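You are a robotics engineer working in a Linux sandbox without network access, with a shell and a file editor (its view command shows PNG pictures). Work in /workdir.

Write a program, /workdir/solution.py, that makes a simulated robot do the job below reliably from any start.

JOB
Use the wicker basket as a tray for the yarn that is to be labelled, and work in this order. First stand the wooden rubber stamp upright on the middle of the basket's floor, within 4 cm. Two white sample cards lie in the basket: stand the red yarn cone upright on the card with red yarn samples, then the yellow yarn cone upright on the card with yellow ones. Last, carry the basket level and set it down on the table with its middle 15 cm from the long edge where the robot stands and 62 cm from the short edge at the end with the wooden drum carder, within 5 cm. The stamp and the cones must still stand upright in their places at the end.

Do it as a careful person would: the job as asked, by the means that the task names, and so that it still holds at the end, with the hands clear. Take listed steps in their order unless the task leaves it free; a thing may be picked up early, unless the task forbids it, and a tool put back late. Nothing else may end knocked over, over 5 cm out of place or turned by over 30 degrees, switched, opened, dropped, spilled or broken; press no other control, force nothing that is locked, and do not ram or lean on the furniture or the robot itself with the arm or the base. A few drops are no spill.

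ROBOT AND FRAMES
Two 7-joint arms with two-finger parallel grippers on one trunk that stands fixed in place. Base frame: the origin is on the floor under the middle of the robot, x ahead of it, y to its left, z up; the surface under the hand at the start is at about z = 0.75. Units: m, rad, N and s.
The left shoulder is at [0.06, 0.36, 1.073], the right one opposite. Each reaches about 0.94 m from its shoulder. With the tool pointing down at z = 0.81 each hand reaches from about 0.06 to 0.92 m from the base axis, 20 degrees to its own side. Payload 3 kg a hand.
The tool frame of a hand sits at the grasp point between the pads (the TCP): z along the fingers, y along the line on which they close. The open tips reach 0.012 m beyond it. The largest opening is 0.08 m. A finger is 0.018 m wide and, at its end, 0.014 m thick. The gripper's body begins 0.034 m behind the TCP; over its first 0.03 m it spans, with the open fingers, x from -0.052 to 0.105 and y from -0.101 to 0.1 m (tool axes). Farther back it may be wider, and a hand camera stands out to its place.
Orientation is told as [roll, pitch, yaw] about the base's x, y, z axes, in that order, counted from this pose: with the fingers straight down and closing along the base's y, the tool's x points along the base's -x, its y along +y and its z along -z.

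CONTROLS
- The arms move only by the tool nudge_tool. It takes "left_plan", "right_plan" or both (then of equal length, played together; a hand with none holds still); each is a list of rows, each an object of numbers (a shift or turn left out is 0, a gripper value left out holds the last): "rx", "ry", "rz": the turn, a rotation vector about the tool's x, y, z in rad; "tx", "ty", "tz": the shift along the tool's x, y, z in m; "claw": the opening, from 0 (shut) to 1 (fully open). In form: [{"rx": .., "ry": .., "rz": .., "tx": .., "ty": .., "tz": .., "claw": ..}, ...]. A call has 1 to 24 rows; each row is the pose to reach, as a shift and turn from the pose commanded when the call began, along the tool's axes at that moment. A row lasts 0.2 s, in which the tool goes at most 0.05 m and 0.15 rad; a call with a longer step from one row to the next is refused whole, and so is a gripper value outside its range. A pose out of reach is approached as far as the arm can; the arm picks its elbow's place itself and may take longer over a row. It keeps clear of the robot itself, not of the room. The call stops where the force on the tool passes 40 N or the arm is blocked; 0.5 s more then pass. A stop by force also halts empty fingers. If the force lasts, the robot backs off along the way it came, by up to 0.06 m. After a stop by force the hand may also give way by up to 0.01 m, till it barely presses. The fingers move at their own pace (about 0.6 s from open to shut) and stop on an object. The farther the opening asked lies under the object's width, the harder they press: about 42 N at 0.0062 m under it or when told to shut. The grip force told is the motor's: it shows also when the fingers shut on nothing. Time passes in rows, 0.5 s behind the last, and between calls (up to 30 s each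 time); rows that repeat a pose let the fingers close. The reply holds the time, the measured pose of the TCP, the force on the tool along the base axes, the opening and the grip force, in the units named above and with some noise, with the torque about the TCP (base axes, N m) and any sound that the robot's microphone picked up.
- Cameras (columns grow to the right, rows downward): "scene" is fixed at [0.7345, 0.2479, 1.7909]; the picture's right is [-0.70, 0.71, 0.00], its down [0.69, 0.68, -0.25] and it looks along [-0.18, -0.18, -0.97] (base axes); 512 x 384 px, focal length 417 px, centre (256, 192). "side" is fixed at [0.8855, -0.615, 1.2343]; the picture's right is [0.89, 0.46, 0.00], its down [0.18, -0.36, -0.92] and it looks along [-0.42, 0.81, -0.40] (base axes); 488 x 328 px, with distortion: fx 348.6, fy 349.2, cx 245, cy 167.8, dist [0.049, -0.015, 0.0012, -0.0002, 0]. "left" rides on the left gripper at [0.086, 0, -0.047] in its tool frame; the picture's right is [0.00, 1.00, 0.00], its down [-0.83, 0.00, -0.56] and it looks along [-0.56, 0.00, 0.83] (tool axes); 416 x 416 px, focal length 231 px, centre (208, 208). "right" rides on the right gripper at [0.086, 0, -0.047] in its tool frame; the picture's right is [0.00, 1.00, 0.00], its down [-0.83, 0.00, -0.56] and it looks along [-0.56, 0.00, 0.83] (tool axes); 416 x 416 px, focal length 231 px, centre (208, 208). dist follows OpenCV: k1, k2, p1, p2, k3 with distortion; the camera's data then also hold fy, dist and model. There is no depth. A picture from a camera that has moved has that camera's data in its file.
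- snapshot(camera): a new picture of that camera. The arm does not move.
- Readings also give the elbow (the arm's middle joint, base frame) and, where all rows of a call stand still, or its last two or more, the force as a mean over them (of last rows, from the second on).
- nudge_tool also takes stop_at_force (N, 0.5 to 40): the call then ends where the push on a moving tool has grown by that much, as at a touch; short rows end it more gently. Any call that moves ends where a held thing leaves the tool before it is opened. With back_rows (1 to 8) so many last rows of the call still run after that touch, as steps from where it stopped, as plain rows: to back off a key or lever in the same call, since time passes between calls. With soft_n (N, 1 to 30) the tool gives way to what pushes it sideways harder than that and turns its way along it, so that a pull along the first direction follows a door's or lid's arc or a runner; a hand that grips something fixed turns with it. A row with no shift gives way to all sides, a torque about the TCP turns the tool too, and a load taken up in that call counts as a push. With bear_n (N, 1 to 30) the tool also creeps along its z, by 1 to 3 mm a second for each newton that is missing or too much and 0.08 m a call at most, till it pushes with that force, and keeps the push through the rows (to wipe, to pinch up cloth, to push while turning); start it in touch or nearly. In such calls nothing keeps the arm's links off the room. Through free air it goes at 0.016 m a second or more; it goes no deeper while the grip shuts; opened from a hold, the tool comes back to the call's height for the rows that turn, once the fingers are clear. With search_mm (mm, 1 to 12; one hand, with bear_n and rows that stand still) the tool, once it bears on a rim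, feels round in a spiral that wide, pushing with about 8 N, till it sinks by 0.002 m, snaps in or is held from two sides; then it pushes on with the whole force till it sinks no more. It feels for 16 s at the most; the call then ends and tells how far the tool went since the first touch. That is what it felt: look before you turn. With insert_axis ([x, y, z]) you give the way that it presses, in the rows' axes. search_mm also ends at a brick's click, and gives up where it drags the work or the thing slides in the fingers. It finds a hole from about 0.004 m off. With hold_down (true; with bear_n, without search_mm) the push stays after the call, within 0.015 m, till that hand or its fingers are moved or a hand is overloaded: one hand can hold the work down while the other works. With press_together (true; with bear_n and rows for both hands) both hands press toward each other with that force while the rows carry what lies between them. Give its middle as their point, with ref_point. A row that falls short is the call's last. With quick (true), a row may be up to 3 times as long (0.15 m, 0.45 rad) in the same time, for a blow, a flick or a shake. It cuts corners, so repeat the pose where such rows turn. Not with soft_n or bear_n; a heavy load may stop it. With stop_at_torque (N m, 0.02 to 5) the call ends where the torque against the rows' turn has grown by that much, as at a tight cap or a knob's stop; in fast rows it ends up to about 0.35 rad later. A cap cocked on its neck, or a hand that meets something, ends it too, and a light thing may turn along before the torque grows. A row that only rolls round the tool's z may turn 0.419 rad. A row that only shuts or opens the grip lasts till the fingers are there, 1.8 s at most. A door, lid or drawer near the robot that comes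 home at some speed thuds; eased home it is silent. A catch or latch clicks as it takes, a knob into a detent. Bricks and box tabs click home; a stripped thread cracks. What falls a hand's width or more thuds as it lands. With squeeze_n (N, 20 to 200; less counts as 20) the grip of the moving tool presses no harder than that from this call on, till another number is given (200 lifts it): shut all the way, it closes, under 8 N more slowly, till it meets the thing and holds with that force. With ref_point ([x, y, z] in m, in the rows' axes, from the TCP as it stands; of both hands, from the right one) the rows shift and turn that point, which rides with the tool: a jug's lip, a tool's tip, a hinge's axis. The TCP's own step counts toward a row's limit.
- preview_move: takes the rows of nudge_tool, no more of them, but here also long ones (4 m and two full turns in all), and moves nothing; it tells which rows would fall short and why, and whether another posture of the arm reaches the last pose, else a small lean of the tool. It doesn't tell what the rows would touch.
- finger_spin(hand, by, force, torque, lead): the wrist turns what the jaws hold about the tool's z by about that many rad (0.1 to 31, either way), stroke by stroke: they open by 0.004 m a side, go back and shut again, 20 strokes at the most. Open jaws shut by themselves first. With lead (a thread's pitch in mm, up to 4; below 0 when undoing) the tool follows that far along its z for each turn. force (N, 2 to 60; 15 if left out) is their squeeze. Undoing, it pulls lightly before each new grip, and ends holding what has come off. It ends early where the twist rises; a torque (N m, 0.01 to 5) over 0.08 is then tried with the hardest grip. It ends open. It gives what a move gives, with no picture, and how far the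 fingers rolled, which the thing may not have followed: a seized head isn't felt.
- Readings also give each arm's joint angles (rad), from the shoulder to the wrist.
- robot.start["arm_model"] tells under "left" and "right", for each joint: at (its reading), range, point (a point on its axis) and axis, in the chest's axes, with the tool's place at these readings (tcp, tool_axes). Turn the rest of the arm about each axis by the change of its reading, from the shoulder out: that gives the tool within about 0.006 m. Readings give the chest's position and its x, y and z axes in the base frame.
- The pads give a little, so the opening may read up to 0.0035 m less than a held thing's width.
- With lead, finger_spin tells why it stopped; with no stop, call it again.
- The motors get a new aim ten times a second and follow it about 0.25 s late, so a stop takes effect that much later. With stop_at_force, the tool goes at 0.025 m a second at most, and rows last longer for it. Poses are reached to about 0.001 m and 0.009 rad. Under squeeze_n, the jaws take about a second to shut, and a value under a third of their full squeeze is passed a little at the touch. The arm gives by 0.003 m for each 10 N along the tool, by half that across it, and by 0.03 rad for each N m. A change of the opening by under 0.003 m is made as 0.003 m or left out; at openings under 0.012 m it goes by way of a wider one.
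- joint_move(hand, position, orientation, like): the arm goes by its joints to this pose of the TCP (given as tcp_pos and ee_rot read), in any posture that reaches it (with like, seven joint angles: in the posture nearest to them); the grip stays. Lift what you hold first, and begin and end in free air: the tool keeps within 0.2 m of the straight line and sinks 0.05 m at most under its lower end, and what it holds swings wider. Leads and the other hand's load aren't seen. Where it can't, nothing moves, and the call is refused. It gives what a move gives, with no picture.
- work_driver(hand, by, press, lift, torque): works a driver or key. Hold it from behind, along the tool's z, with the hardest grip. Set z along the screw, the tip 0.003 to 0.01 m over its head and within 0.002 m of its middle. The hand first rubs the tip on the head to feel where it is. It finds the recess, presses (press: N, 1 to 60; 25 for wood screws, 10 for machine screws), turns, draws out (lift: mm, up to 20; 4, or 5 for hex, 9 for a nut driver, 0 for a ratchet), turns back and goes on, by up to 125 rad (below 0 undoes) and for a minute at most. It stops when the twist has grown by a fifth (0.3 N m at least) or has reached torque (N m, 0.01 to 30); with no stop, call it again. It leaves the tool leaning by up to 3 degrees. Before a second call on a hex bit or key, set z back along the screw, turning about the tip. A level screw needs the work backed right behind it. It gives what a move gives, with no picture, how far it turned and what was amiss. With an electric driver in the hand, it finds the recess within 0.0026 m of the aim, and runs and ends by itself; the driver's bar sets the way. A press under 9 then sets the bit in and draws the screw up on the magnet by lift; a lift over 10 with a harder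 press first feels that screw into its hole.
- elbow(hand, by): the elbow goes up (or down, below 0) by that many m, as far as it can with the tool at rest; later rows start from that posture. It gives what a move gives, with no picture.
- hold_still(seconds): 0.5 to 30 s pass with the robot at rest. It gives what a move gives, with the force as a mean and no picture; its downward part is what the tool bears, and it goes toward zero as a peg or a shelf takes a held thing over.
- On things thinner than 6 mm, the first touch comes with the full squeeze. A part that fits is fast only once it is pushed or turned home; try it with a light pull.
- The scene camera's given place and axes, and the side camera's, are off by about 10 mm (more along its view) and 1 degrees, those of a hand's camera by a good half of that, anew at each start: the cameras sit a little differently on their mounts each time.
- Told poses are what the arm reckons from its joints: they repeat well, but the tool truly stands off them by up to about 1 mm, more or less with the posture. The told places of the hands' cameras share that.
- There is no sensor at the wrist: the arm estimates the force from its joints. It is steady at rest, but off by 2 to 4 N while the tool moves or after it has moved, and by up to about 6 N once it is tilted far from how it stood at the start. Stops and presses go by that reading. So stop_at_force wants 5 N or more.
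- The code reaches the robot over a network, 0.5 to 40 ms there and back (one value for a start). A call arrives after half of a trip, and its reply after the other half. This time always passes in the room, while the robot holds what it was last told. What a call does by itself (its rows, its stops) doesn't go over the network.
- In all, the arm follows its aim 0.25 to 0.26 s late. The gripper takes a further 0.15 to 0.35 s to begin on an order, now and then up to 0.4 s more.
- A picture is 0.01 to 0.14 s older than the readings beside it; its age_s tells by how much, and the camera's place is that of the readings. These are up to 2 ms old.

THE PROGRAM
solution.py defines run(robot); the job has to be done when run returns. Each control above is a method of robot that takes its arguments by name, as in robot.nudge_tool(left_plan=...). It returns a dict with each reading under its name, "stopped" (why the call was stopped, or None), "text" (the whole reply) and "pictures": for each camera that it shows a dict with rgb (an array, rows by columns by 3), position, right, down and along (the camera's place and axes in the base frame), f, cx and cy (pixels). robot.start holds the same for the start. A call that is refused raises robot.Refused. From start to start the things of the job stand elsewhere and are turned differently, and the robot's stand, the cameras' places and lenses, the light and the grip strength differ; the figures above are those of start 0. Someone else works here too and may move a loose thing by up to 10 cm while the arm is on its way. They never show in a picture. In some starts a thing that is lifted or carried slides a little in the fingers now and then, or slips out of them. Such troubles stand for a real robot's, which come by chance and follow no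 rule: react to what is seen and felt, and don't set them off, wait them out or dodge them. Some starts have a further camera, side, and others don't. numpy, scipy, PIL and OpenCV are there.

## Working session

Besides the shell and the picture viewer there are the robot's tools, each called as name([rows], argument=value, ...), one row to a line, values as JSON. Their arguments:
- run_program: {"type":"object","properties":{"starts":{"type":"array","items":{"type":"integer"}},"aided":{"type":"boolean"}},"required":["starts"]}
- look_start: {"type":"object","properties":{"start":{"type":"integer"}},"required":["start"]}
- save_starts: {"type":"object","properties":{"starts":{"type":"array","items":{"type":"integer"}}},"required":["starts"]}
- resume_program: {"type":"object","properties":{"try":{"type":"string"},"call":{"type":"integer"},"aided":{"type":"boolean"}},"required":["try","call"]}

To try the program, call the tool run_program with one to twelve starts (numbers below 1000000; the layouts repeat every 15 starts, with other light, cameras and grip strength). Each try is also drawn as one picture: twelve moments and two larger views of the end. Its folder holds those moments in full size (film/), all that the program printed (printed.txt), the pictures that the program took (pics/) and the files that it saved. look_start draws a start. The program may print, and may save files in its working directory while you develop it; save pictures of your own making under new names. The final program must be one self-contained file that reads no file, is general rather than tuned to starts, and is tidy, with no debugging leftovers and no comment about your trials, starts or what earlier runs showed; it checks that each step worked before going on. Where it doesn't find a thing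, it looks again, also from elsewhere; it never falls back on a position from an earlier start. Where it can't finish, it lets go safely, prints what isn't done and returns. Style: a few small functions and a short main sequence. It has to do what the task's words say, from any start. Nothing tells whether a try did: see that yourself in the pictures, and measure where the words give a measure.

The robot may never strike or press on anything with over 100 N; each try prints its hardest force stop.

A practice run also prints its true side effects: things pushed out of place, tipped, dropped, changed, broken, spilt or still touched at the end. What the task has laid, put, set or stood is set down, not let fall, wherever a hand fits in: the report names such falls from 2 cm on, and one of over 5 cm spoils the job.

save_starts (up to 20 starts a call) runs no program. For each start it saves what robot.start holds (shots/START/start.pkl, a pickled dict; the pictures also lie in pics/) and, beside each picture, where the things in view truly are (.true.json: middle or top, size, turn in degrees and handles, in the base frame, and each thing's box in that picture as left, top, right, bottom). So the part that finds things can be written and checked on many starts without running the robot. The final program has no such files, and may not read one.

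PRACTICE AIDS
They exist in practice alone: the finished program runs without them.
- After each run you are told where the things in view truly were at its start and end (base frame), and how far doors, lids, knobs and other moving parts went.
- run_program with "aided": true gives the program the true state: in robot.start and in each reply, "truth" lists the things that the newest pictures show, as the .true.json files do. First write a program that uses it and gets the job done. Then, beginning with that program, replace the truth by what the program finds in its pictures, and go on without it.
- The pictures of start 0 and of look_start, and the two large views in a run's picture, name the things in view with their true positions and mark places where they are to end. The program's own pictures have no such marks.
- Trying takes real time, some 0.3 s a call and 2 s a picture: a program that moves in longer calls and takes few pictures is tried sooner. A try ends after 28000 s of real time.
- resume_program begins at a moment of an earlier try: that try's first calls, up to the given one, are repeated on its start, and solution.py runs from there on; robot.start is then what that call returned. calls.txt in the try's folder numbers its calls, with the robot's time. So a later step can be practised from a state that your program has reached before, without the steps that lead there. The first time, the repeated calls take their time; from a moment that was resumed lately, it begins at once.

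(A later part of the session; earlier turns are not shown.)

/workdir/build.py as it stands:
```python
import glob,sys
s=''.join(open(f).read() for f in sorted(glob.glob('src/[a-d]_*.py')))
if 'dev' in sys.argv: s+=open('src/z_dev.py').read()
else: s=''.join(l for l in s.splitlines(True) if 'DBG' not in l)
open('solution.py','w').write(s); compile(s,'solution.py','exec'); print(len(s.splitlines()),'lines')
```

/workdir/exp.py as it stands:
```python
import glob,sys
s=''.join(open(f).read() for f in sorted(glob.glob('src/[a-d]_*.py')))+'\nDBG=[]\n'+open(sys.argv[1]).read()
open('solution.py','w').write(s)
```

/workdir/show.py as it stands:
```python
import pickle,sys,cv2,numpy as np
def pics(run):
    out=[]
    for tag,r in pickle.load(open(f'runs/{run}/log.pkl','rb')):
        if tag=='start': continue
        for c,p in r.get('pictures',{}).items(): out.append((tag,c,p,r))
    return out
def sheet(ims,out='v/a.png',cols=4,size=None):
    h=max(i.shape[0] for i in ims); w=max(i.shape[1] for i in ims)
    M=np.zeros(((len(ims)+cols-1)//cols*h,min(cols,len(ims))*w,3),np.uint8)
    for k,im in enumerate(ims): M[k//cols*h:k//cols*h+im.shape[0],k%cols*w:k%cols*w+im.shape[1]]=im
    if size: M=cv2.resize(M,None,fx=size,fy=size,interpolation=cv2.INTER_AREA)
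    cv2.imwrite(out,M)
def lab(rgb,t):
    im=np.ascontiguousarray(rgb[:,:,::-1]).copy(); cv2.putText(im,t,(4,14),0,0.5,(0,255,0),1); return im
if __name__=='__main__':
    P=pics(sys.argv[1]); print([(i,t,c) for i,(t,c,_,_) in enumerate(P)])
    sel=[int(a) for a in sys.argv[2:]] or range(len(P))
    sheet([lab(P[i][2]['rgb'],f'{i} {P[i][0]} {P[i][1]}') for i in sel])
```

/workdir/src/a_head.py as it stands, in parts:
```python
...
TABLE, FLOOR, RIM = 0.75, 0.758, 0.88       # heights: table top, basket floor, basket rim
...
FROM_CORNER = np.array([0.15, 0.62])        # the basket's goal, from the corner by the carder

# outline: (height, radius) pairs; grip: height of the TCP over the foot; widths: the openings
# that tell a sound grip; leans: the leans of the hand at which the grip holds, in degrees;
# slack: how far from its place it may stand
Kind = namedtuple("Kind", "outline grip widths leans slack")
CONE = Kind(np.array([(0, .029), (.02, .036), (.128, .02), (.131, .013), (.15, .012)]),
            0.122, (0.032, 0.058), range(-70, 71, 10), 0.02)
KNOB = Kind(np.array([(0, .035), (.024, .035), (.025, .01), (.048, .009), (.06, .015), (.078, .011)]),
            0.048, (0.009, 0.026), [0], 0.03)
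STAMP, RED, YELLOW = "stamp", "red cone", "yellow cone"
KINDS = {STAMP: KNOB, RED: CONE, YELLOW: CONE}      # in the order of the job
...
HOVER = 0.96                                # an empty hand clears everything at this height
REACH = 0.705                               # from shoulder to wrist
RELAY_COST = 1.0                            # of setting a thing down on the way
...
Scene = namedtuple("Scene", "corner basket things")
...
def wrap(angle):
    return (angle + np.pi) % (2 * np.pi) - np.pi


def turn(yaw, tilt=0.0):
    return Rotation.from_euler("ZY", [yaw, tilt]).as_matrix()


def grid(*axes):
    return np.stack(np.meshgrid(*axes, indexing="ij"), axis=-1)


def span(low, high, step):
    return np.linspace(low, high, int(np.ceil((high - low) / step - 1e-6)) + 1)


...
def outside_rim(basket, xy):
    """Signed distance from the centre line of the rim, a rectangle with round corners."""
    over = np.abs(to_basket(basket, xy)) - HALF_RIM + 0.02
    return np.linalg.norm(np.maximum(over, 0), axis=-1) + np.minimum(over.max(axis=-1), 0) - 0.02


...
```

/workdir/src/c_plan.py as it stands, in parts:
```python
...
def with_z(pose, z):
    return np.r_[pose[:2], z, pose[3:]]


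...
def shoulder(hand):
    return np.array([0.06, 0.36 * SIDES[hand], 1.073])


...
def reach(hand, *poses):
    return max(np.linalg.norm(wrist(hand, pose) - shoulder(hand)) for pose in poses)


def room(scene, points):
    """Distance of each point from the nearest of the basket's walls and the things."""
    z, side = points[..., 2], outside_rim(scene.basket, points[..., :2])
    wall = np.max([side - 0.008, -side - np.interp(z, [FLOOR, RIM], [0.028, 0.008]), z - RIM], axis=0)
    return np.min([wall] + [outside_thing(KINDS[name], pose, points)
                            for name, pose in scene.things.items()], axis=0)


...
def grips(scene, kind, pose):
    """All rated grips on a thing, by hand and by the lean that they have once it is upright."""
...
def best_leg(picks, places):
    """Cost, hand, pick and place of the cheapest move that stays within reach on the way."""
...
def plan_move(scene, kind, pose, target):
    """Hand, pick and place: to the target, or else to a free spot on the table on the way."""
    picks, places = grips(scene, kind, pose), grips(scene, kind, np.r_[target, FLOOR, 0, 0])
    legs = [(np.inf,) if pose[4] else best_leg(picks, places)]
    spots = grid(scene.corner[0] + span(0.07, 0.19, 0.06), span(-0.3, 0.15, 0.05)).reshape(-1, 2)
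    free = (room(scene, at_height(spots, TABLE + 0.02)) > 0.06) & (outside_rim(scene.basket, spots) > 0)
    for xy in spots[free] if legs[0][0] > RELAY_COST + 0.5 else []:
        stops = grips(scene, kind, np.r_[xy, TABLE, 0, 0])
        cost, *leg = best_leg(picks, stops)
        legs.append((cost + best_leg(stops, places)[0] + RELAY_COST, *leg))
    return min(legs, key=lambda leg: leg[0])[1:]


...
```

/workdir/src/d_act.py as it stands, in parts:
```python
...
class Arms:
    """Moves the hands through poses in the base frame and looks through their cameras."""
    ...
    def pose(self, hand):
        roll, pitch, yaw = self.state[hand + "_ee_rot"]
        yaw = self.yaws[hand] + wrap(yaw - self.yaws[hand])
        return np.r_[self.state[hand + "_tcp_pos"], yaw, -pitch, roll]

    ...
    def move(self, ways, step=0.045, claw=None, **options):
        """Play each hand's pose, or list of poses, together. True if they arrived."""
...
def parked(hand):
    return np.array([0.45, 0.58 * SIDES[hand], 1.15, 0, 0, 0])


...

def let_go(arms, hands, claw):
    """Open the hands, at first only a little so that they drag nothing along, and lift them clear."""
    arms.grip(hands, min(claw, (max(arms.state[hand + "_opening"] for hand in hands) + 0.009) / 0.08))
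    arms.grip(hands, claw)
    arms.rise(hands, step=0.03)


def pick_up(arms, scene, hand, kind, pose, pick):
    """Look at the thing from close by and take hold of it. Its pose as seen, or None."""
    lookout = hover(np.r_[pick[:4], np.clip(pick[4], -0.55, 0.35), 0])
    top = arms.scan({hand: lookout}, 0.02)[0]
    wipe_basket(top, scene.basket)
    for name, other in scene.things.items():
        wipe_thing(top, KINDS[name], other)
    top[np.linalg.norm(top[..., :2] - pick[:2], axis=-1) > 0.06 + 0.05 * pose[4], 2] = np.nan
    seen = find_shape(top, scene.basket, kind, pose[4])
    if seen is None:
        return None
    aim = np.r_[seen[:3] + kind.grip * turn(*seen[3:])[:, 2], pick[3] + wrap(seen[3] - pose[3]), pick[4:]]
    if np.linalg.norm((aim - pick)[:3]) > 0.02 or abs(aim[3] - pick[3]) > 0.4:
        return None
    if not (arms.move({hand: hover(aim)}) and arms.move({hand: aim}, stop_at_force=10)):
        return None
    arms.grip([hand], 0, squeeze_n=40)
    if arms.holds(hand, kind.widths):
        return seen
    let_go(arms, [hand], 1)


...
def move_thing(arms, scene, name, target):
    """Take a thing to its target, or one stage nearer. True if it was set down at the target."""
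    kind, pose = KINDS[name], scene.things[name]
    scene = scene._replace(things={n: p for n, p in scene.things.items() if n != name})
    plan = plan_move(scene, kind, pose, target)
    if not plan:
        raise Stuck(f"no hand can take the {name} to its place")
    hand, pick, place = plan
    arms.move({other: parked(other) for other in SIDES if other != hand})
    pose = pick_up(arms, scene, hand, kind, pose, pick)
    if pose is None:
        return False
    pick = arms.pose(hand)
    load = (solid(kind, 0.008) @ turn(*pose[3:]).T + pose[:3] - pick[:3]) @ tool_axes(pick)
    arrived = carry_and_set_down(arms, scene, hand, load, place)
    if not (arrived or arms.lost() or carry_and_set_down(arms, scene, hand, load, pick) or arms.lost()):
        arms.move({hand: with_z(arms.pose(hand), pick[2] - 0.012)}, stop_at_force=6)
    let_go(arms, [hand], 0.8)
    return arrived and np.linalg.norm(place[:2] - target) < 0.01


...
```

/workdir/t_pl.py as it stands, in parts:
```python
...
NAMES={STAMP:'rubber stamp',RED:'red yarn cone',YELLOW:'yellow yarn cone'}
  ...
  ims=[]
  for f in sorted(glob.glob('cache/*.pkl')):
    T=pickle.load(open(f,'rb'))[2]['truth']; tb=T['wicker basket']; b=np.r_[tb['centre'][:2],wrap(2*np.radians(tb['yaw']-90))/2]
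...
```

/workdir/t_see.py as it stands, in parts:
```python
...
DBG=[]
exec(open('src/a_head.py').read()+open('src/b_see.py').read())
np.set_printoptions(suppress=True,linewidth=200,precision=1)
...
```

run_program(starts=[103,118,133], aided=true)

```text
start 103: the program ran to its end; ended at 181 s after 102 calls; force stops 0; side effects: stamp tipped; stamp is still touched; picture: runs/023_start103/film.png
truly, at the start (base frame, m): rubber stamp middle [0.601, -0.248, 0.789], turned 46.0 degrees; wicker basket middle [0.62, 0.251, 0.815], turned 98.0 degrees; red yarn cone middle [0.667, -0.076, 0.825], turned -68.0 degrees; red yarn sample card middle [0.607, 0.345, 0.759], turned 8.0 degrees; yellow yarn cone middle [0.552, -0.059, 0.825], turned -50.0 degrees; yellow yarn sample card middle [0.633, 0.157, 0.759], turned 8.0 degrees; pine table front strip top [0.62, 0.05, 0.75], turned -90.0 degrees
truly, at the end (base frame, m): rubber stamp middle [0.55, -0.281, 0.765], turned 6.0 degrees; wicker basket middle [0.62, 0.251, 0.815], turned 98.0 degrees; red yarn cone middle [0.667, -0.076, 0.825], turned -68.0 degrees; red yarn sample card middle [0.607, 0.345, 0.759], turned 8.0 degrees; yellow yarn cone middle [0.552, -0.059, 0.825], turned -50.0 degrees; yellow yarn sample card middle [0.633, 0.157, 0.759], turned 8.0 degrees; pine table front strip top [0.62, 0.05, 0.75], turned -90.0 degrees; wide shed stick middle [0.795, -0.335, 0.754], turned -90.0 degrees; roll of raw wool middle [0.795, -0.55, 0.76], turned -98.0 degrees; sanding block middle [0.89, -0.27, 0.765], turned -86.0 degrees; waxing sponge middle [0.89, -0.42, 0.764]; roll of raw wool middle [0.852, -0.558, 0.76], turned -92.0 degrees; roll of raw wool middle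 [0.909, -0.55, 0.76], turned -86.0 degrees; open tin of beeswax middle [1.01, -0.45, 0.76], turned -90.0 degrees; roll of raw wool middle [0.966, -0.558, 0.76], turned -80.0 degrees
tipped
0 [0 g25/25 o14.8 [5,5,5]  d[5]] [2 g25/25 o14.6 [-2,-1,-1]  d[0]] [-2 g25/25 o14.6 [2,2,2]  d[1]] [3 g25/25 o14.8 [-4,-3,-3]  d[1]] [-3 g26/26 o14.6 [2,2,2]  d[1]]
0.22 [0 g0/0 o17.8 [0,0,0]  d[5]] [2 g0/0 o17.8 [8,8,9]  d[1]] [-2 g0/23 o14.8 [1,2,1]  d[0]] [3 g0/0 o15.1 [-1,0,-1]  d[0]] [-3 g1/0 o17.6 [-54,-53,-54]  d[5]]

start 118: the program ran to its end; ended at 374 s after 202 calls; force stops 0; side effects: stamp tipped; picture: runs/023_start118/film.png
truly, at the start (base frame, m): rubber stamp middle [0.601, -0.248, 0.789], turned 46.0 degrees; wicker basket middle [0.62, 0.251, 0.815], turned 98.0 degrees; red yarn cone middle [0.667, -0.076, 0.825], turned -68.0 degrees; red yarn sample card middle [0.607, 0.345, 0.759], turned 8.0 degrees; yellow yarn cone middle [0.552, -0.059, 0.825], turned -50.0 degrees; yellow yarn sample card middle [0.633, 0.157, 0.759], turned 8.0 degrees; pine table front strip top [0.62, 0.05, 0.75], turned -90.0 degrees; wide shed stick middle [0.795, -0.335, 0.754], turned -90.0 degrees
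truly, at the end (base frame, m): rubber stamp middle [0.623, -0.501, 0.765], turned 47.0 degrees; wicker basket middle [0.62, 0.251, 0.815], turned 98.0 degrees; red yarn cone middle [0.667, -0.076, 0.825], turned -68.0 degrees; red yarn sample card middle [0.607, 0.345, 0.759], turned 8.0 degrees; yellow yarn cone middle [0.552, -0.059, 0.825], turned -50.0 degrees; yellow yarn sample card middle [0.633, 0.157, 0.759], turned 8.0 degrees; pine table front strip top [0.62, 0.05, 0.75], turned -90.0 degrees; wide shed stick middle [0.795, -0.335, 0.754], turned -90.0 degrees; roll of raw wool middle [0.795, -0.55, 0.76], turned -98.0 degrees; sanding block middle [0.89, -0.27, 0.765], turned -86.0 degrees; waxing sponge middle [0.89, -0.42, 0.764]; roll of raw wool middle [0.852, -0.558, 0.76], turned -92.0 degrees; roll of raw wool middle [0.909, -0.55, 0.76], turned -86.0 degrees; open tin of beeswax middle [1.01, -0.45, 0.76], turned -90.0 degrees
truly, parts that move: warp beam turns from 0 (shut) to -14 (open) degrees: -0 at the start, -0 to -0 on the way, -0 at the end
0 [0 g37/37 o14.5 [0,0,0]  d[1]] [2 g37/37 o14.5 [-1,-2,-1]  d[0]] [-2 g37/37 o14.8 [1,1,1]  d[4]] [3 g37/37 o14.5 [-3,-3,-3]  d[1]] [-3 g37/37 o14.5 [3,3,3]  d[0]] [0 g37/37 o14.5 [0,2,2]  d[0]] [1 g37/37 o14.5 [0,0,0]  d[0]] [-1 g37/38 o14.5 [0,0,0]  d[1]] [4 g37/38 o14.5 [-3,-2,-2]  d[1]] [-4 g37/37 o14.5 [4,4,4]  d[1]]
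0.22 [0 g1/0 o17.4 [0,0,0]  d[0]] [2 g0/0 o17.7 [-1,-1,-1]  d[0]] [-2 g1/1 o17.4 [2,2,1]  d[0]] [3 g1/0 o17.4 [-2,-2,-2]  d[1]] [-3 g0/0 o15.7 [20,21,20]  d[0]] [0 g1/0 o17.4 [0,0,0]  d[0]] [1 g0/0 o17.7 [-1,0,0]  d[1]] [-1 g0/0 o18.6 [21,20,21]  d[0]] [4 g0/0 o17.4 [-3,-3,-3]  d[0]] [-4 g0/0 o18.6 [5,5,-197]  d[0]]

start 133: the program ran to its end; ended at 347 s after 202 calls; force stops 0; side effects: stamp is still touched; picture: runs/023_start133/film.png
truly, at the start (base frame, m): rubber stamp middle [0.601, -0.248, 0.789], turned 46.0 degrees; wicker basket middle [0.62, 0.251, 0.815], turned 98.0 degrees; red yarn cone middle [0.667, -0.076, 0.825], turned -68.0 degrees; red yarn sample card middle [0.607, 0.345, 0.759], turned 8.0 degrees; yellow yarn cone middle [0.552, -0.059, 0.825], turned -50.0 degrees; yellow yarn sample card middle [0.633, 0.157, 0.759], turned 8.0 degrees; pine table front strip top [0.62, 0.05, 0.75], turned -90.0 degrees; wide shed stick middle [0.795, -0.335, 0.754], turned -90.0 degrees
truly, at the end (base frame, m): rubber stamp middle [0.582, -0.328, 0.789], turned 48.0 degrees; wicker basket middle [0.62, 0.251, 0.815], turned 98.0 degrees; red yarn cone middle [0.667, -0.076, 0.825], turned -68.0 degrees; red yarn sample card middle [0.607, 0.345, 0.759], turned 8.0 degrees; yellow yarn cone middle [0.552, -0.059, 0.825], turned -50.0 degrees; yellow yarn sample card middle [0.633, 0.157, 0.759], turned 8.0 degrees; pine table front strip top [0.62, 0.05, 0.75], turned -90.0 degrees; wide shed stick middle [0.795, -0.335, 0.754], turned -90.0 degrees; roll of raw wool middle [0.795, -0.55, 0.76], turned -98.0 degrees; sanding block middle [0.89, -0.27, 0.765], turned -86.0 degrees; waxing sponge middle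 [0.89, -0.42, 0.764]; roll of raw wool middle [0.852, -0.558, 0.76], turned -92.0 degrees
0 [0 g36/36 o14.5 [0,0,0]  d[0]] [2 g36/36 o14.5 [-2,-2,-2]  d[0]] [-2 g36/36 o14.5 [3,3,3]  d[1]] [3 g36/36 o14.5 [-2,-2,-2]  d[1]] [-3 g36/36 o14.5 [2,3,3]  d[0]] [0 g36/36 o14.5 [0,0,0]  d[1]] [1 g36/36 o14.5 [-2,-1,0]  d[4]] [-1 g36/35 o14.5 [1,0,1]  d[0]] [4 g36/36 o14.5 [-2,-3,-3]  d[0]] [-4 g36/36 o14.5 [4,4,4]  d[1]]
0.22 [0 g0/0 o17.7 [0,0,1]  d[0]] [2 g0/0 o17.5 [-1,0,-1]  d[0]] [-2 g0/0 o17.9 [2,2,2]  d[1]] [3 g0/0 o17.5 [-2,-2,-2]  d[1]] [-3 g0/0 o17.5 [3,4,3]  d[0]] [0 g0/1 o17.7 [0,0,0]  d[0]] [1 g0/0 o17.2 [0,0,0]  d[1]] [-1 g0/0 o17.5 [0,0,0]  d[1]] [4 g0/0 o17.9 [-2,-1,-2]  d[0]] [-4 g0/0 o17.2 [3,3,4]  d[1]]
```

```bash
cd /workdir; cat > t_rel.py <<'E'
from t_pl import *
for f in sorted(glob.glob('cache/*.pkl')):
    T=pickle.load(open(f,'rb'))[2]['truth']; tb=T['wicker basket']; b=np.r_[tb['centre'][:2],wrap(2*np.radians(tb['yaw']-90))/2]
    corner=np.array(T['pine table front strip']['top'][:2])+[0.02,-0.33]-FROM_CORNER
    things={n:np.r_[T[t]['centre'][:2],TABLE,0,0] for n,t in NAMES.items()}; pose=things.pop(STAMP); sc=Scene(corner,b,things)
    picks,places=grips(sc,KNOB,pose),grips(sc,KNOB,np.r_[b[:2],FLOOR,0,0])
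    good=[]
    for xy in grid(corner[0]+span(0.06,0.22,0.02),span(-0.3,0.15,0.025)).reshape(-1,2):
        if room(sc,np.r_[xy,TABLE+0.02])>0.05 and outside_rim(b,xy)>0:
            st=grips(sc,KNOB,np.r_[xy,TABLE,0,0]); c=best_leg(picks,st)[0]+best_leg(st,places)[0]
            if c<np.inf: good.append((c,*xy))
    good.sort()
    print(f[10:-4],'edge %.2f'%corner[0],'b',b,'st',pose[:2],[p[:2] for p in things.values()],'picks',[len(v) for v in picks.values()],'places',[len(v) for v in places.values()],'direct %.2f'%best_leg(picks,places)[0],'spots',len(good),np.array(good[:2]).tolist().__repr__()[:0],np.array(good[:2]).ravel())
E
python3 t_rel.py | sed 's/array//g'
```

```text
start0 edge 0.54 b [0.69 0.3  0.  ] st [ 0.73 -0.18] [([ 0.76, -0.07]), ([ 0.61, -0.1 ])] picks [0, 12] places [3, 0] direct inf spots 17  [ 1.11  0.6   0.02  1.49  0.6  -0.2 ]
start10 edge 0.59 b [0.77 0.3  0.09] st [ 0.72 -0.27] [([ 0.77, -0.05]), ([ 0.64, -0.15])] picks [0, 29] places [3, 0] direct inf spots 11  [ 0.87  0.65  0.    0.89  0.65 -0.03]
start3 edge 0.49 b [0.61 0.37 0.17] st [ 0.66 -0.18] [([0.67, 0.02]), ([ 0.55, -0.08])] picks [0, 29] places [3, 0] direct inf spots 32  [ 0.85  0.55 -0.22  0.89  0.55 -0.2 ]
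start11 edge 0.54 b [0.68 0.3  0.02] st [ 0.61 -0.33] [([ 0.73, -0.1 ]), ([ 0.58, -0.19])] picks [0, 29] places [3, 0] direct inf spots 37  [ 0.83  0.6  -0.03  0.86  0.6   0.  ]
start12 edge 0.54 b [0.66 0.38 0.1 ] st [ 0.73 -0.18] [([0.76, 0.06]), ([ 0.65, -0.01])] picks [0, 29] places [3, 0] direct inf spots 21  [ 0.73  0.6  -0.17  0.77  0.6  -0.15]
start13 edge 0.49 b [0.62 0.25 0.14] st [ 0.6  -0.25] [([ 0.67, -0.08]), ([ 0.55, -0.06])] picks [0, 29] places [3, 0] direct inf spots 11  [ 0.72  0.55 -0.22  0.79  0.55 -0.2 ]
start14 edge 0.54 b [ 0.69  0.29 -0.07] st [ 0.69 -0.24] [([0.73, 0.  ]), ([ 0.62, -0.15])] picks [0, 15] places [3, 0] direct inf spots 11  [ 0.93  0.6  -0.03  1.06  0.6   0.  ]
start15 edge 0.54 b [0.69 0.3  0.  ] st [ 0.73 -0.18] [([ 0.76, -0.07]), ([ 0.61, -0.1 ])] picks [0, 12] places [3, 0] direct inf spots 17  [ 1.11  0.6   0.02  1.49  0.6  -0.2 ]
start2 edge 0.54 b [0.72 0.3  0.09] st [ 0.7  -0.35] [([ 0.74, -0.11]), ([ 0.59, -0.23])] picks [0, 29] places [3, 0] direct inf spots 41  [ 0.74  0.64 -0.05  0.74  0.62 -0.08]
start4 edge 0.59 b [ 0.7   0.28 -0.05] st [ 0.77 -0.22] [([ 0.81, -0.06]), ([ 0.68, -0.09])] picks [0, 29] places [3, 0] direct inf spots 3  [1.49 0.65 0.02 2.08 0.65 0.  ]
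start5 edge 0.54 b [0.69 0.11 0.17] st [ 0.71 -0.28] [([ 0.74, -0.17]), ([ 0.62, -0.19])] picks [0, 7] places [4, 0] direct inf spots 0  []
start6 edge 0.49 b [ 0.6   0.31 -0.05] st [ 0.65 -0.16] [([ 0.73, -0.01]), ([ 0.62, -0.04])] picks [12, 15] places [3, 0] direct 1.18 spots 26  [ 0.84  0.63 -0.15  0.84  0.61 -0.17]
start7 edge 0.49 b [ 0.64  0.3  -0.07] st [ 0.71 -0.13] [([ 0.73, -0.03]), ([ 0.6 , -0.01])] picks [0, 12] places [3, 0] direct inf spots 31  [ 0.95  0.59 -0.15  0.95  0.57 -0.15]
start8 edge 0.49 b [0.63 0.46 0.03] st [ 0.59 -0.17] [([ 0.71, -0.06]), ([ 0.55, -0.07])] picks [7, 12] places [3, 0] direct 0.96 spots 70  [0.88 0.55 0.1  0.88 0.55 0.12]
start9 edge 0.54 b [0.69 0.2  0.  ] st [ 0.63 -0.25] [([ 0.78, -0.09]), ([ 0.59, -0.09])] picks [0, 29] places [3, 0] direct inf spots 3  [ 1.26  0.6  -0.2   2.34  0.62 -0.17]
```

```bash
cd /workdir; cat > e5.py <<'E'
def run(robot):
    a=Arms(robot); h='right'; np.set_printoptions(suppress=True,precision=3)
    a.move({'left':parked('left')})
    for z,yaw,ang in [(0.97,0.87,0.64),(0.97,2.6,0.64),(0.97,-0.5,0.64),(0.95,0.87,0.2)]:
        d=np.array([np.cos(ang),np.sin(ang)]); out=[]
        for r in (0.74,0.775,0.785,0.795,0.805,0.815):
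            p=np.r_[shoulder(h)[:2]+r*d,z,yaw,0,0]; ok=a.move({h:p}); q=a.pose(h)
            out.append('%.3f:%d/%.3f/%.1f'%(reach(h,p),np.linalg.norm((q-p)[:3])*1000,np.abs(q-p)[3:].max(),a.state[h+'_contact_force'][2]))
        print(z,yaw,out,a.state[h+'_joint angles'])
E
python3 exp.py e5.py
```

```text
(no output)
```

run_program(starts=[5], aided=true)

```text
start 5: the program ran to its end; ended at 36 s after 25 calls; force stops 0; side effects: none; picture: runs/024_start5/film.png
truly, at the start (base frame, m): rubber stamp middle [0.71, -0.282, 0.789], turned 106.0 degrees; wicker basket middle [0.693, 0.109, 0.815], turned 100.0 degrees; red yarn cone middle [0.742, -0.167, 0.825], turned -83.0 degrees; red yarn sample card middle [0.676, 0.203, 0.759], turned 10.0 degrees; yellow yarn cone middle [0.618, -0.194, 0.825], turned 84.0 degrees; yellow yarn sample card middle [0.71, 0.015, 0.759], turned 10.0 degrees; pine table front strip top [0.67, 0.05, 0.75], turned -90.0 degrees
truly, at the end (base frame, m): rubber stamp middle [0.71, -0.282, 0.789], turned 106.0 degrees; wicker basket middle [0.693, 0.109, 0.815], turned 100.0 degrees; red yarn cone middle [0.742, -0.167, 0.825], turned -83.0 degrees; red yarn sample card middle [0.676, 0.203, 0.759], turned 10.0 degrees; yellow yarn cone middle [0.618, -0.194, 0.825], turned 84.0 degrees; yellow yarn sample card middle [0.71, 0.015, 0.759], turned 10.0 degrees; pine table front strip top [0.67, 0.05, 0.75], turned -90.0 degrees; sanding block middle [0.94, -0.27, 0.765], turned -86.0 degrees; wide shed stick middle [0.845, -0.335, 0.754], turned -90.0 degrees; waxing sponge middle [0.94, -0.42, 0.764]; warp thread middle [1.075, -0.028, 0.773]; warp thread middle [1.076, -0.023, 0.773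]; warp thread middle [1.078, -0.017, 0.773]; warp thread middle [1.079, -0.013, 0.773]; warp thread middle [1.08, -0.007, 0.773]; warp thread middle [1.082, -0.002, 0.773]
truly, parts that move: warp beam turns from 0 (shut) to -14 (open) degrees: -0 at the start, -0 to -0 on the way, -0 at the end
0.97 0.87 ['0.660:0/0.002/0.7', '0.695:0/0.002/-2.5', '0.705:1/0.002/-0.9', '0.715:1/0.002/-0.4', '0.725:5/0.006/-1.5', '0.734:15/0.006/-0.8'] [0.579, 1.189, 0.236, 0.447, -0.222, 1.517, -0.195]
0.97 2.6 ['0.660:0/0.005/-1.8', '0.695:0/0.010/-0.4', '0.705:1/0.008/-0.2', '0.715:0/0.002/-0.6', '0.725:6/0.002/-0.5', '0.734:16/0.002/-0.3'] [0.55, 1.258, 0.466, 0.342, -0.443, 1.573, -1.901]
0.97 -0.5 ['0.660:48/2.490/-0.3', '0.695:12/1.800/-0.2', '0.705:2/0.205/-0.5', '0.715:0/0.003/-0.1', '0.725:6/0.004/0.3', '0.734:15/0.002/-0.6'] [0.368, 1.426, 1.587, 0.45, -1.524, 1.705, 1.323]
0.95 0.87 ['0.657:1/0.005/-1.7', '0.692:2/0.004/0.0', '0.702:0/0.008/-0.5', '0.712:0/0.001/0.2', '0.722:2/0.007/0.5', '0.732:12/0.005/0.1'] [-0.058, 1.431, 1.484, 0.429, -1.433, 1.656, -0.501]
```

```bash
cd /workdir; python3 - <<'E'
p='src/a_head.py'; s=open(p).read()
i=s.index('# outline:'); j=s.index('STAMP, RED')
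s=s[:i]+'''# outline: (height, radius) pairs; grip: height of the TCP over the foot; widths: the openings
# that tell a sound grip; leans: those of the hand, in degrees, at which the grip holds well;
# overshoot: how much too far off a slanting look places it; slack: how far off it may stand
Kind = namedtuple("Kind", "outline grip widths leans overshoot slack")
CONE = Kind(np.array([(0, .029), (.02, .036), (.128, .02), (.131, .013), (.15, .012)]),
            grip=0.122, widths=(0.032, 0.058), leans=range(-70, 71, 10), overshoot=0.0, slack=0.02)
KNOB = Kind(np.array([(0, .035), (.024, .035), (.025, .01), (.048, .009), (.06, .015), (.078, .011)]),
            grip=0.048, widths=(0.009, 0.026), leans=[0], overshoot=0.003, slack=0.03)
'''+s[j:]
s=s.replace("REACH = 0.705","REACH = 0.714")
open(p,'w').write(s)
p='src/c_plan.py'; s=open(p).read()
s=s.replace("span(0.07, 0.19, 0.06), span(-0.3, 0.15, 0.05)","span(0.065, 0.185, 0.04), span(-0.3, 0.15, 0.025)")
open(p,'w').write(s)
p='src/d_act.py'; s=open(p).read()
s=s.replace("""    plan = plan_move(scene, kind, pose, target)
""","""    plan = (plan_move(scene, kind, pose, target)
            or plan_move(scene, kind._replace(leans=[-20, -10, 10, 20]), pose, target))
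""")
s=s.replace("""    if seen is None:
        return None
    aim =""","""    if seen is None:
        return None
    seen[:3] -= kind.overshoot * turn(pick[3])[:, 0]
    aim =""")
i=s.index('def let_go'); j=s.index('    arms.grip(hands, claw)\n')
s=s[:i]+'''def let_go(arms, hands, claw):
    """Open the hands and lift them clear. They first part a little, bearing down, so nothing clings."""
    ajar = min(claw, (max(arms.state[hand + "_opening"] for hand in hands) + 0.009) / 0.08)
    arms.move({hand: arms.pose(hand) - [0, 0, 0.002, 0, 0, 0] for hand in hands}, claw=ajar)
'''+s[j:]
open(p,'w').write(s)
E
cat > e3.py <<'E'
def run(robot):
    a=Arms(robot); h='right'; res=[]; rng=np.random.default_rng(int(a.pose(h)[0]*1e4))
    def st():
        t=[t for t in a.state['truth'] if 'stamp' in t['name']][0]; return np.array(t['centre']),t['tilt']
    a.move({'left':parked('left')}); a.move({h:np.r_[0.58,-0.3,0.95,0,0,0]},claw=1); a.rise=lambda *x,**k:None
    for n in range(40):
        c,t=st(); ex=rng.uniform(-4,4)
        if t>10: print('tipped'); break
        y=rng.uniform(-0.3,0.8); p=np.r_[c[:2]+ex/1000*np.array([np.cos(y),np.sin(y)]),0.7945,y,0,0]
        a.move({h:[with_z(a.pose(h),0.85),with_z(p,0.85),p]}); a.grip([h],0,squeeze_n=40)
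        a.move({h:[with_z(p,0.82),np.r_[0.6,-0.33,0.80,p[3:]]]}); a.move({h:np.r_[0.6,-0.33,0.786,p[3:]]},stop_at_force=6)
        for _ in range(3):
            c=st()[0]; o=a.state[h+'_opening']; let_go(a,[h],0.8); d=int(np.linalg.norm(st()[0]-c)*1000); res.append(str(d)+('' if o<0.016 else 'u'))
            if d<10: break
            a.move({h:a.pose(h)+[0,0,0.004,0,0,0]}); a.grip([h],0)
    print(*res)
E
python3 exp.py e3.py; python3 t_pl.py | grep -v pkl | cut -c1-150 | awk '/sta/ || /start/'
```

```text
   sta r [ 0.73 -0.18  0.8   0.87  0.  ] [0.6  0.02 0.8  0.87 0.  ] foot 0.853 reach 0.608 1.7 0.2
   sta l [0.6  0.02 0.8  0.87 0.  ] [0.69 0.3  0.81 0.7  0.  ] foot 0.913 reach 0.553 0.1 0.2
   sta r [ 0.72 -0.27  0.8  -0.09  0.  ] [0.66 0.   0.8  0.44 0.  ] foot 0.853 reach 0.615 1.7 0.2
   sta l [ 0.66  0.    0.8  -0.96  0.  ] [ 0.77  0.3   0.81 -0.61  0.  ] foot 0.913 reach 0.65 0.1 0.3
   sta r [ 0.66 -0.18  0.8   0.17  0.  ] [ 0.55 -0.22  0.8   0.7   0.  ] foot 0.813 reach 0.535 2.0 0.1
   sta l [ 0.55 -0.22  0.8  -0.52  0.  ] [ 0.61  0.37  0.81 -0.52  0.  ] foot 0.913 reach 0.678 0.1 0.4
   sta r [ 0.61 -0.33  0.8   0.89  0.  ] [0.6  0.   0.8  0.89 0.  ] foot 0.853 reach 0.565 1.4 0.1
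   sta l [ 0.6   0.    0.8  -0.86  0.  ] [ 0.68  0.3   0.81 -0.68  0.  ] foot 0.913 reach 0.565 0.1 0.1
   sta r [ 0.73 -0.18  0.8   0.28  0.  ] [ 0.6  -0.17  0.8   0.28  0.  ] foot 0.808 reach 0.603 1.1 0.1
   sta l [ 0.6  -0.17  0.8  -0.59  0.  ] [ 0.66  0.38  0.81 -0.59  0.  ] foot 0.913 reach 0.698 0.0 0.2
   sta r [ 0.6  -0.25  0.8   0.31  0.  ] [ 0.55 -0.22  0.8   0.31  0.  ] foot 0.808 reach 0.465 0.7 0.1
   sta l [ 0.55 -0.22  0.8  -0.56  0.  ] [ 0.62  0.25  0.81 -0.56  0.  ] foot 0.913 reach 0.678 0.1 0.3
   sta r [ 0.69 -0.24  0.8  -0.24  0.  ] [ 0.6  -0.03  0.8  -0.59  0.  ] foot 0.863 reach 0.621 1.4 0.2
   sta l [ 0.6  -0.03  0.8  -0.59  0.  ] [ 0.69  0.29  0.81 -0.77  0.  ] foot 0.913 reach 0.579 0.2 0.3
   sta r [ 0.73 -0.18  0.8   0.87  0.  ] [0.6  0.02 0.8  0.87 0.  ] foot 0.853 reach 0.608 0.9 0.1
   sta l [0.6  0.02 0.8  0.87 0.  ] [0.69 0.3  0.81 0.7  0.  ] foot 0.913 reach 0.553 0.1 0.1
   sta r [ 0.7  -0.35  0.8   0.09  0.  ] [ 0.65 -0.05  0.8   0.09  0.  ] foot 0.853 reach 0.574 1.0 0.1
   sta l [ 0.65 -0.05  0.8  -0.61  0.  ] [ 0.72  0.3   0.81 -0.61  0.  ] foot 0.913 reach 0.626 0.1 0.1
   sta r [ 0.77 -0.22  0.8   1.17  0.  ] [0.66 0.02 0.8  1.17 0.  ] foot 0.898 reach 0.668 0.7 0.1
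   sta l [0.66 0.02 0.8  1.17 0.  ] [0.7  0.28 0.81 0.65 0.  ] foot 0.913 reach 0.6 0.1 0.1
   sta r [ 0.71 -0.28  0.8   1.57  0.  ] [0.69 0.11 0.81 0.87 0.  ] foot 0.913 reach 0.7 0.2 0.2
   sta l [ 0.65 -0.16  0.8  -0.58  0.  ] [ 0.6   0.31  0.81 -0.75  0.  ] foot 0.913 reach 0.696 0.1 0.2
   sta r [ 0.71 -0.13  0.8   0.8   0.  ] [ 0.59 -0.15  0.8   0.8   0.  ] foot 0.808 reach 0.601 1.1 0.1
   sta l [ 0.59 -0.15  0.8  -0.77  0.  ] [ 0.64  0.3   0.81 -0.77  0.  ] foot 0.913 reach 0.661 0.1 0.2
   sta l [ 0.59 -0.17  0.8  -0.49  0.  ] [ 0.63  0.46  0.81 -0.66  0.  ] foot 0.913 reach 0.661 0.1 0.4
   sta r [ 0.63 -0.25  0.8   1.05  0.  ] [ 0.6  -0.2   0.8   1.05  0.  ] foot 0.808 reach 0.491 0.8 0.1
   sta l [ 0.6 -0.2  0.8 -0.7  0. ] [ 0.69  0.2   0.81 -0.7   0.  ] foot 0.913 reach 0.7 0.1 0.2
```

run_program(starts=[118,133], aided=true)

```text
start 118: the program ran to its end; ended at 343 s after 242 calls; force stops 0; side effects: none; picture: runs/025_start118/film.png
truly, at the start (base frame, m): rubber stamp middle [0.601, -0.248, 0.789], turned 46.0 degrees; wicker basket middle [0.62, 0.251, 0.815], turned 98.0 degrees; red yarn cone middle [0.667, -0.076, 0.825], turned -68.0 degrees; red yarn sample card middle [0.607, 0.345, 0.759], turned 8.0 degrees; yellow yarn cone middle [0.552, -0.059, 0.825], turned -50.0 degrees; yellow yarn sample card middle [0.633, 0.157, 0.759], turned 8.0 degrees; pine table front strip top [0.62, 0.05, 0.75], turned -90.0 degrees; wide shed stick middle [0.795, -0.335, 0.754], turned -90.0 degrees
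truly, at the end (base frame, m): rubber stamp middle [0.605, -0.328, 0.789], turned 50.0 degrees; wicker basket middle [0.62, 0.251, 0.815], turned 98.0 degrees; red yarn cone middle [0.667, -0.076, 0.825], turned -68.0 degrees; red yarn sample card middle [0.607, 0.345, 0.759], turned 8.0 degrees; yellow yarn cone middle [0.552, -0.059, 0.825], turned -50.0 degrees; yellow yarn sample card middle [0.633, 0.157, 0.759], turned 8.0 degrees; pine table front strip top [0.62, 0.05, 0.75], turned -90.0 degrees; wide shed stick middle [0.795, -0.335, 0.754], turned -90.0 degrees; roll of raw wool middle [0.795, -0.55, 0.76], turned -98.0 degrees; sanding block middle [0.89, -0.27, 0.765], turned -86.0 degrees; waxing sponge middle [0.89, -0.42, 0.764]; roll of raw wool middle [0.852, -0.558, 0.76], turned -92.0 degrees; roll of raw wool middle [0.909, -0.55, 0.76], turned -86.0 degrees; open tin of beeswax middle [1.01, -0.45, 0.76], turned -90.0 degrees
0 0 1 1 1 1 0 0 0 0 0 1 0 1 0 1 0 1 0 1 1 0 1 1 0 1 0 1 0 0 1 0 1 0 0 0 0 0 0 0

start 133: the program ran to its end; ended at 337 s after 242 calls; force stops 0; side effects: stamp is still touched; picture: runs/025_start133/film.png
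truly, at the start (base frame, m): rubber stamp middle [0.601, -0.248, 0.789], turned 46.0 degrees; wicker basket middle [0.62, 0.251, 0.815], turned 98.0 degrees; red yarn cone middle [0.667, -0.076, 0.825], turned -68.0 degrees; red yarn sample card middle [0.607, 0.345, 0.759], turned 8.0 degrees; yellow yarn cone middle [0.552, -0.059, 0.825], turned -50.0 degrees; yellow yarn sample card middle [0.633, 0.157, 0.759], turned 8.0 degrees; pine table front strip top [0.62, 0.05, 0.75], turned -90.0 degrees; wide shed stick middle [0.795, -0.335, 0.754], turned -90.0 degrees
truly, at the end (base frame, m): rubber stamp middle [0.602, -0.33, 0.789], turned 48.0 degrees; wicker basket middle [0.62, 0.251, 0.815], turned 98.0 degrees; red yarn cone middle [0.667, -0.076, 0.825], turned -68.0 degrees; red yarn sample card middle [0.607, 0.345, 0.759], turned 8.0 degrees; yellow yarn cone middle [0.552, -0.059, 0.825], turned -50.0 degrees; yellow yarn sample card middle [0.633, 0.157, 0.759], turned 8.0 degrees; pine table front strip top [0.62, 0.05, 0.75], turned -90.0 degrees; wide shed stick middle [0.795, -0.335, 0.754], turned -90.0 degrees; roll of raw wool middle [0.795, -0.55, 0.76], turned -98.0 degrees; sanding block middle [0.89, -0.27, 0.765], turned -86.0 degrees; waxing sponge middle [0.89, -0.42, 0.764]; roll of raw wool middle [0.852, -0.558, 0.76], turned -92.0 degrees
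1 0 1 0 0 0 0 1 0 0 0 1 0 0 0 0 1 1 0 1 0 2 1 1 0 1 1 0 0 1 0 0 0 0 0 1 1 1 1 0
```

```bash
cd /workdir; python3 build.py dev; cat > chk.py <<'E'
"""Summarise dev runs from their logs."""
import pickle,sys,glob,numpy as np
for d in sorted(sum([glob.glob('runs/'+a+'*') for a in sys.argv[1:]],[])):
    log=pickle.load(open(d+'/log.pkl','rb')); T={}; tilt=0; lift=0; F=0
    for tag,r in log:
        for t in r.get('truth',[]):
            T[t['name']]=t
            if t['name']=='wicker basket': tilt=max(tilt,t['tilt']); lift=max(lift,t['centre'][2]-0.815)
        for h in('left','right'):
            if h+'_contact_force' in r: F=max(F,np.linalg.norm(r[h+'_contact_force']))
    c=lambda n:np.array(T[n]['centre'][:2]); mm=lambda v:int(np.linalg.norm(v)*1000)
    goal=np.array(T['pine table front strip']['top'][:2])+[0.02,-0.33]
    L=open(d+'/out.txt').read()
    print(d[5:],'goal',mm(c('wicker basket')-goal),'stamp',mm(c('rubber stamp')-c('wicker basket')),'red',mm(c('red yarn cone')-c('red yarn sample card')),'yel',mm(c('yellow yarn cone')-c('yellow yarn sample card')),'tilts',[T[n]['tilt'] for n in('rubber stamp','red yarn cone','yellow yarn cone')],'btilt',tilt,'lift %.3f'%lift,'F %.0f'%F,'slips',L.count('left the tool'),'nopick',L.count("] None ('"),L.splitlines()[-1][:50])
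E
python3 chk.py 018_
```

```text
736 lines
018_start100 goal 19 stamp 6 red 8 yel 2 tilts [0, 0, 0] btilt 3 lift 0.024 F 9 slips 0 nopick 0 Done: the loaded basket stands in its place.
018_start101 goal 7 stamp 4 red 1 yel 1 tilts [0, 0, 0] btilt 1 lift 0.032 F 7 slips 2 nopick 0 Done: the loaded basket stands in its place.
018_start102 goal 2 stamp 1 red 6 yel 4 tilts [0, 0, 0] btilt 1 lift 0.031 F 11 slips 0 nopick 0 Done: the loaded basket stands in its place.
018_start103 goal 531 stamp 83 red 425 yel 230 tilts [41, 0, 0] btilt 0 lift 0.000 F 6 slips 1 nopick 0 Stopped: no hand can take the stamp to its place. 
018_start104 goal 4 stamp 8 red 4 yel 4 tilts [0, 0, 0] btilt 0 lift 0.031 F 7 slips 0 nopick 0 Done: the loaded basket stands in its place.
018_start105 goal 7 stamp 1 red 2 yel 1 tilts [0, 0, 0] btilt 1 lift 0.031 F 8 slips 0 nopick 0 Done: the loaded basket stands in its place.
018_start106 goal 9 stamp 3 red 6 yel 3 tilts [0, 0, 0] btilt 3 lift 0.025 F 10 slips 0 nopick 0 Done: the loaded basket stands in its place.
018_start107 goal 7 stamp 3 red 6 yel 5 tilts [0, 0, 0] btilt 1 lift 0.032 F 5 slips 0 nopick 0 Done: the loaded basket stands in its place.
```

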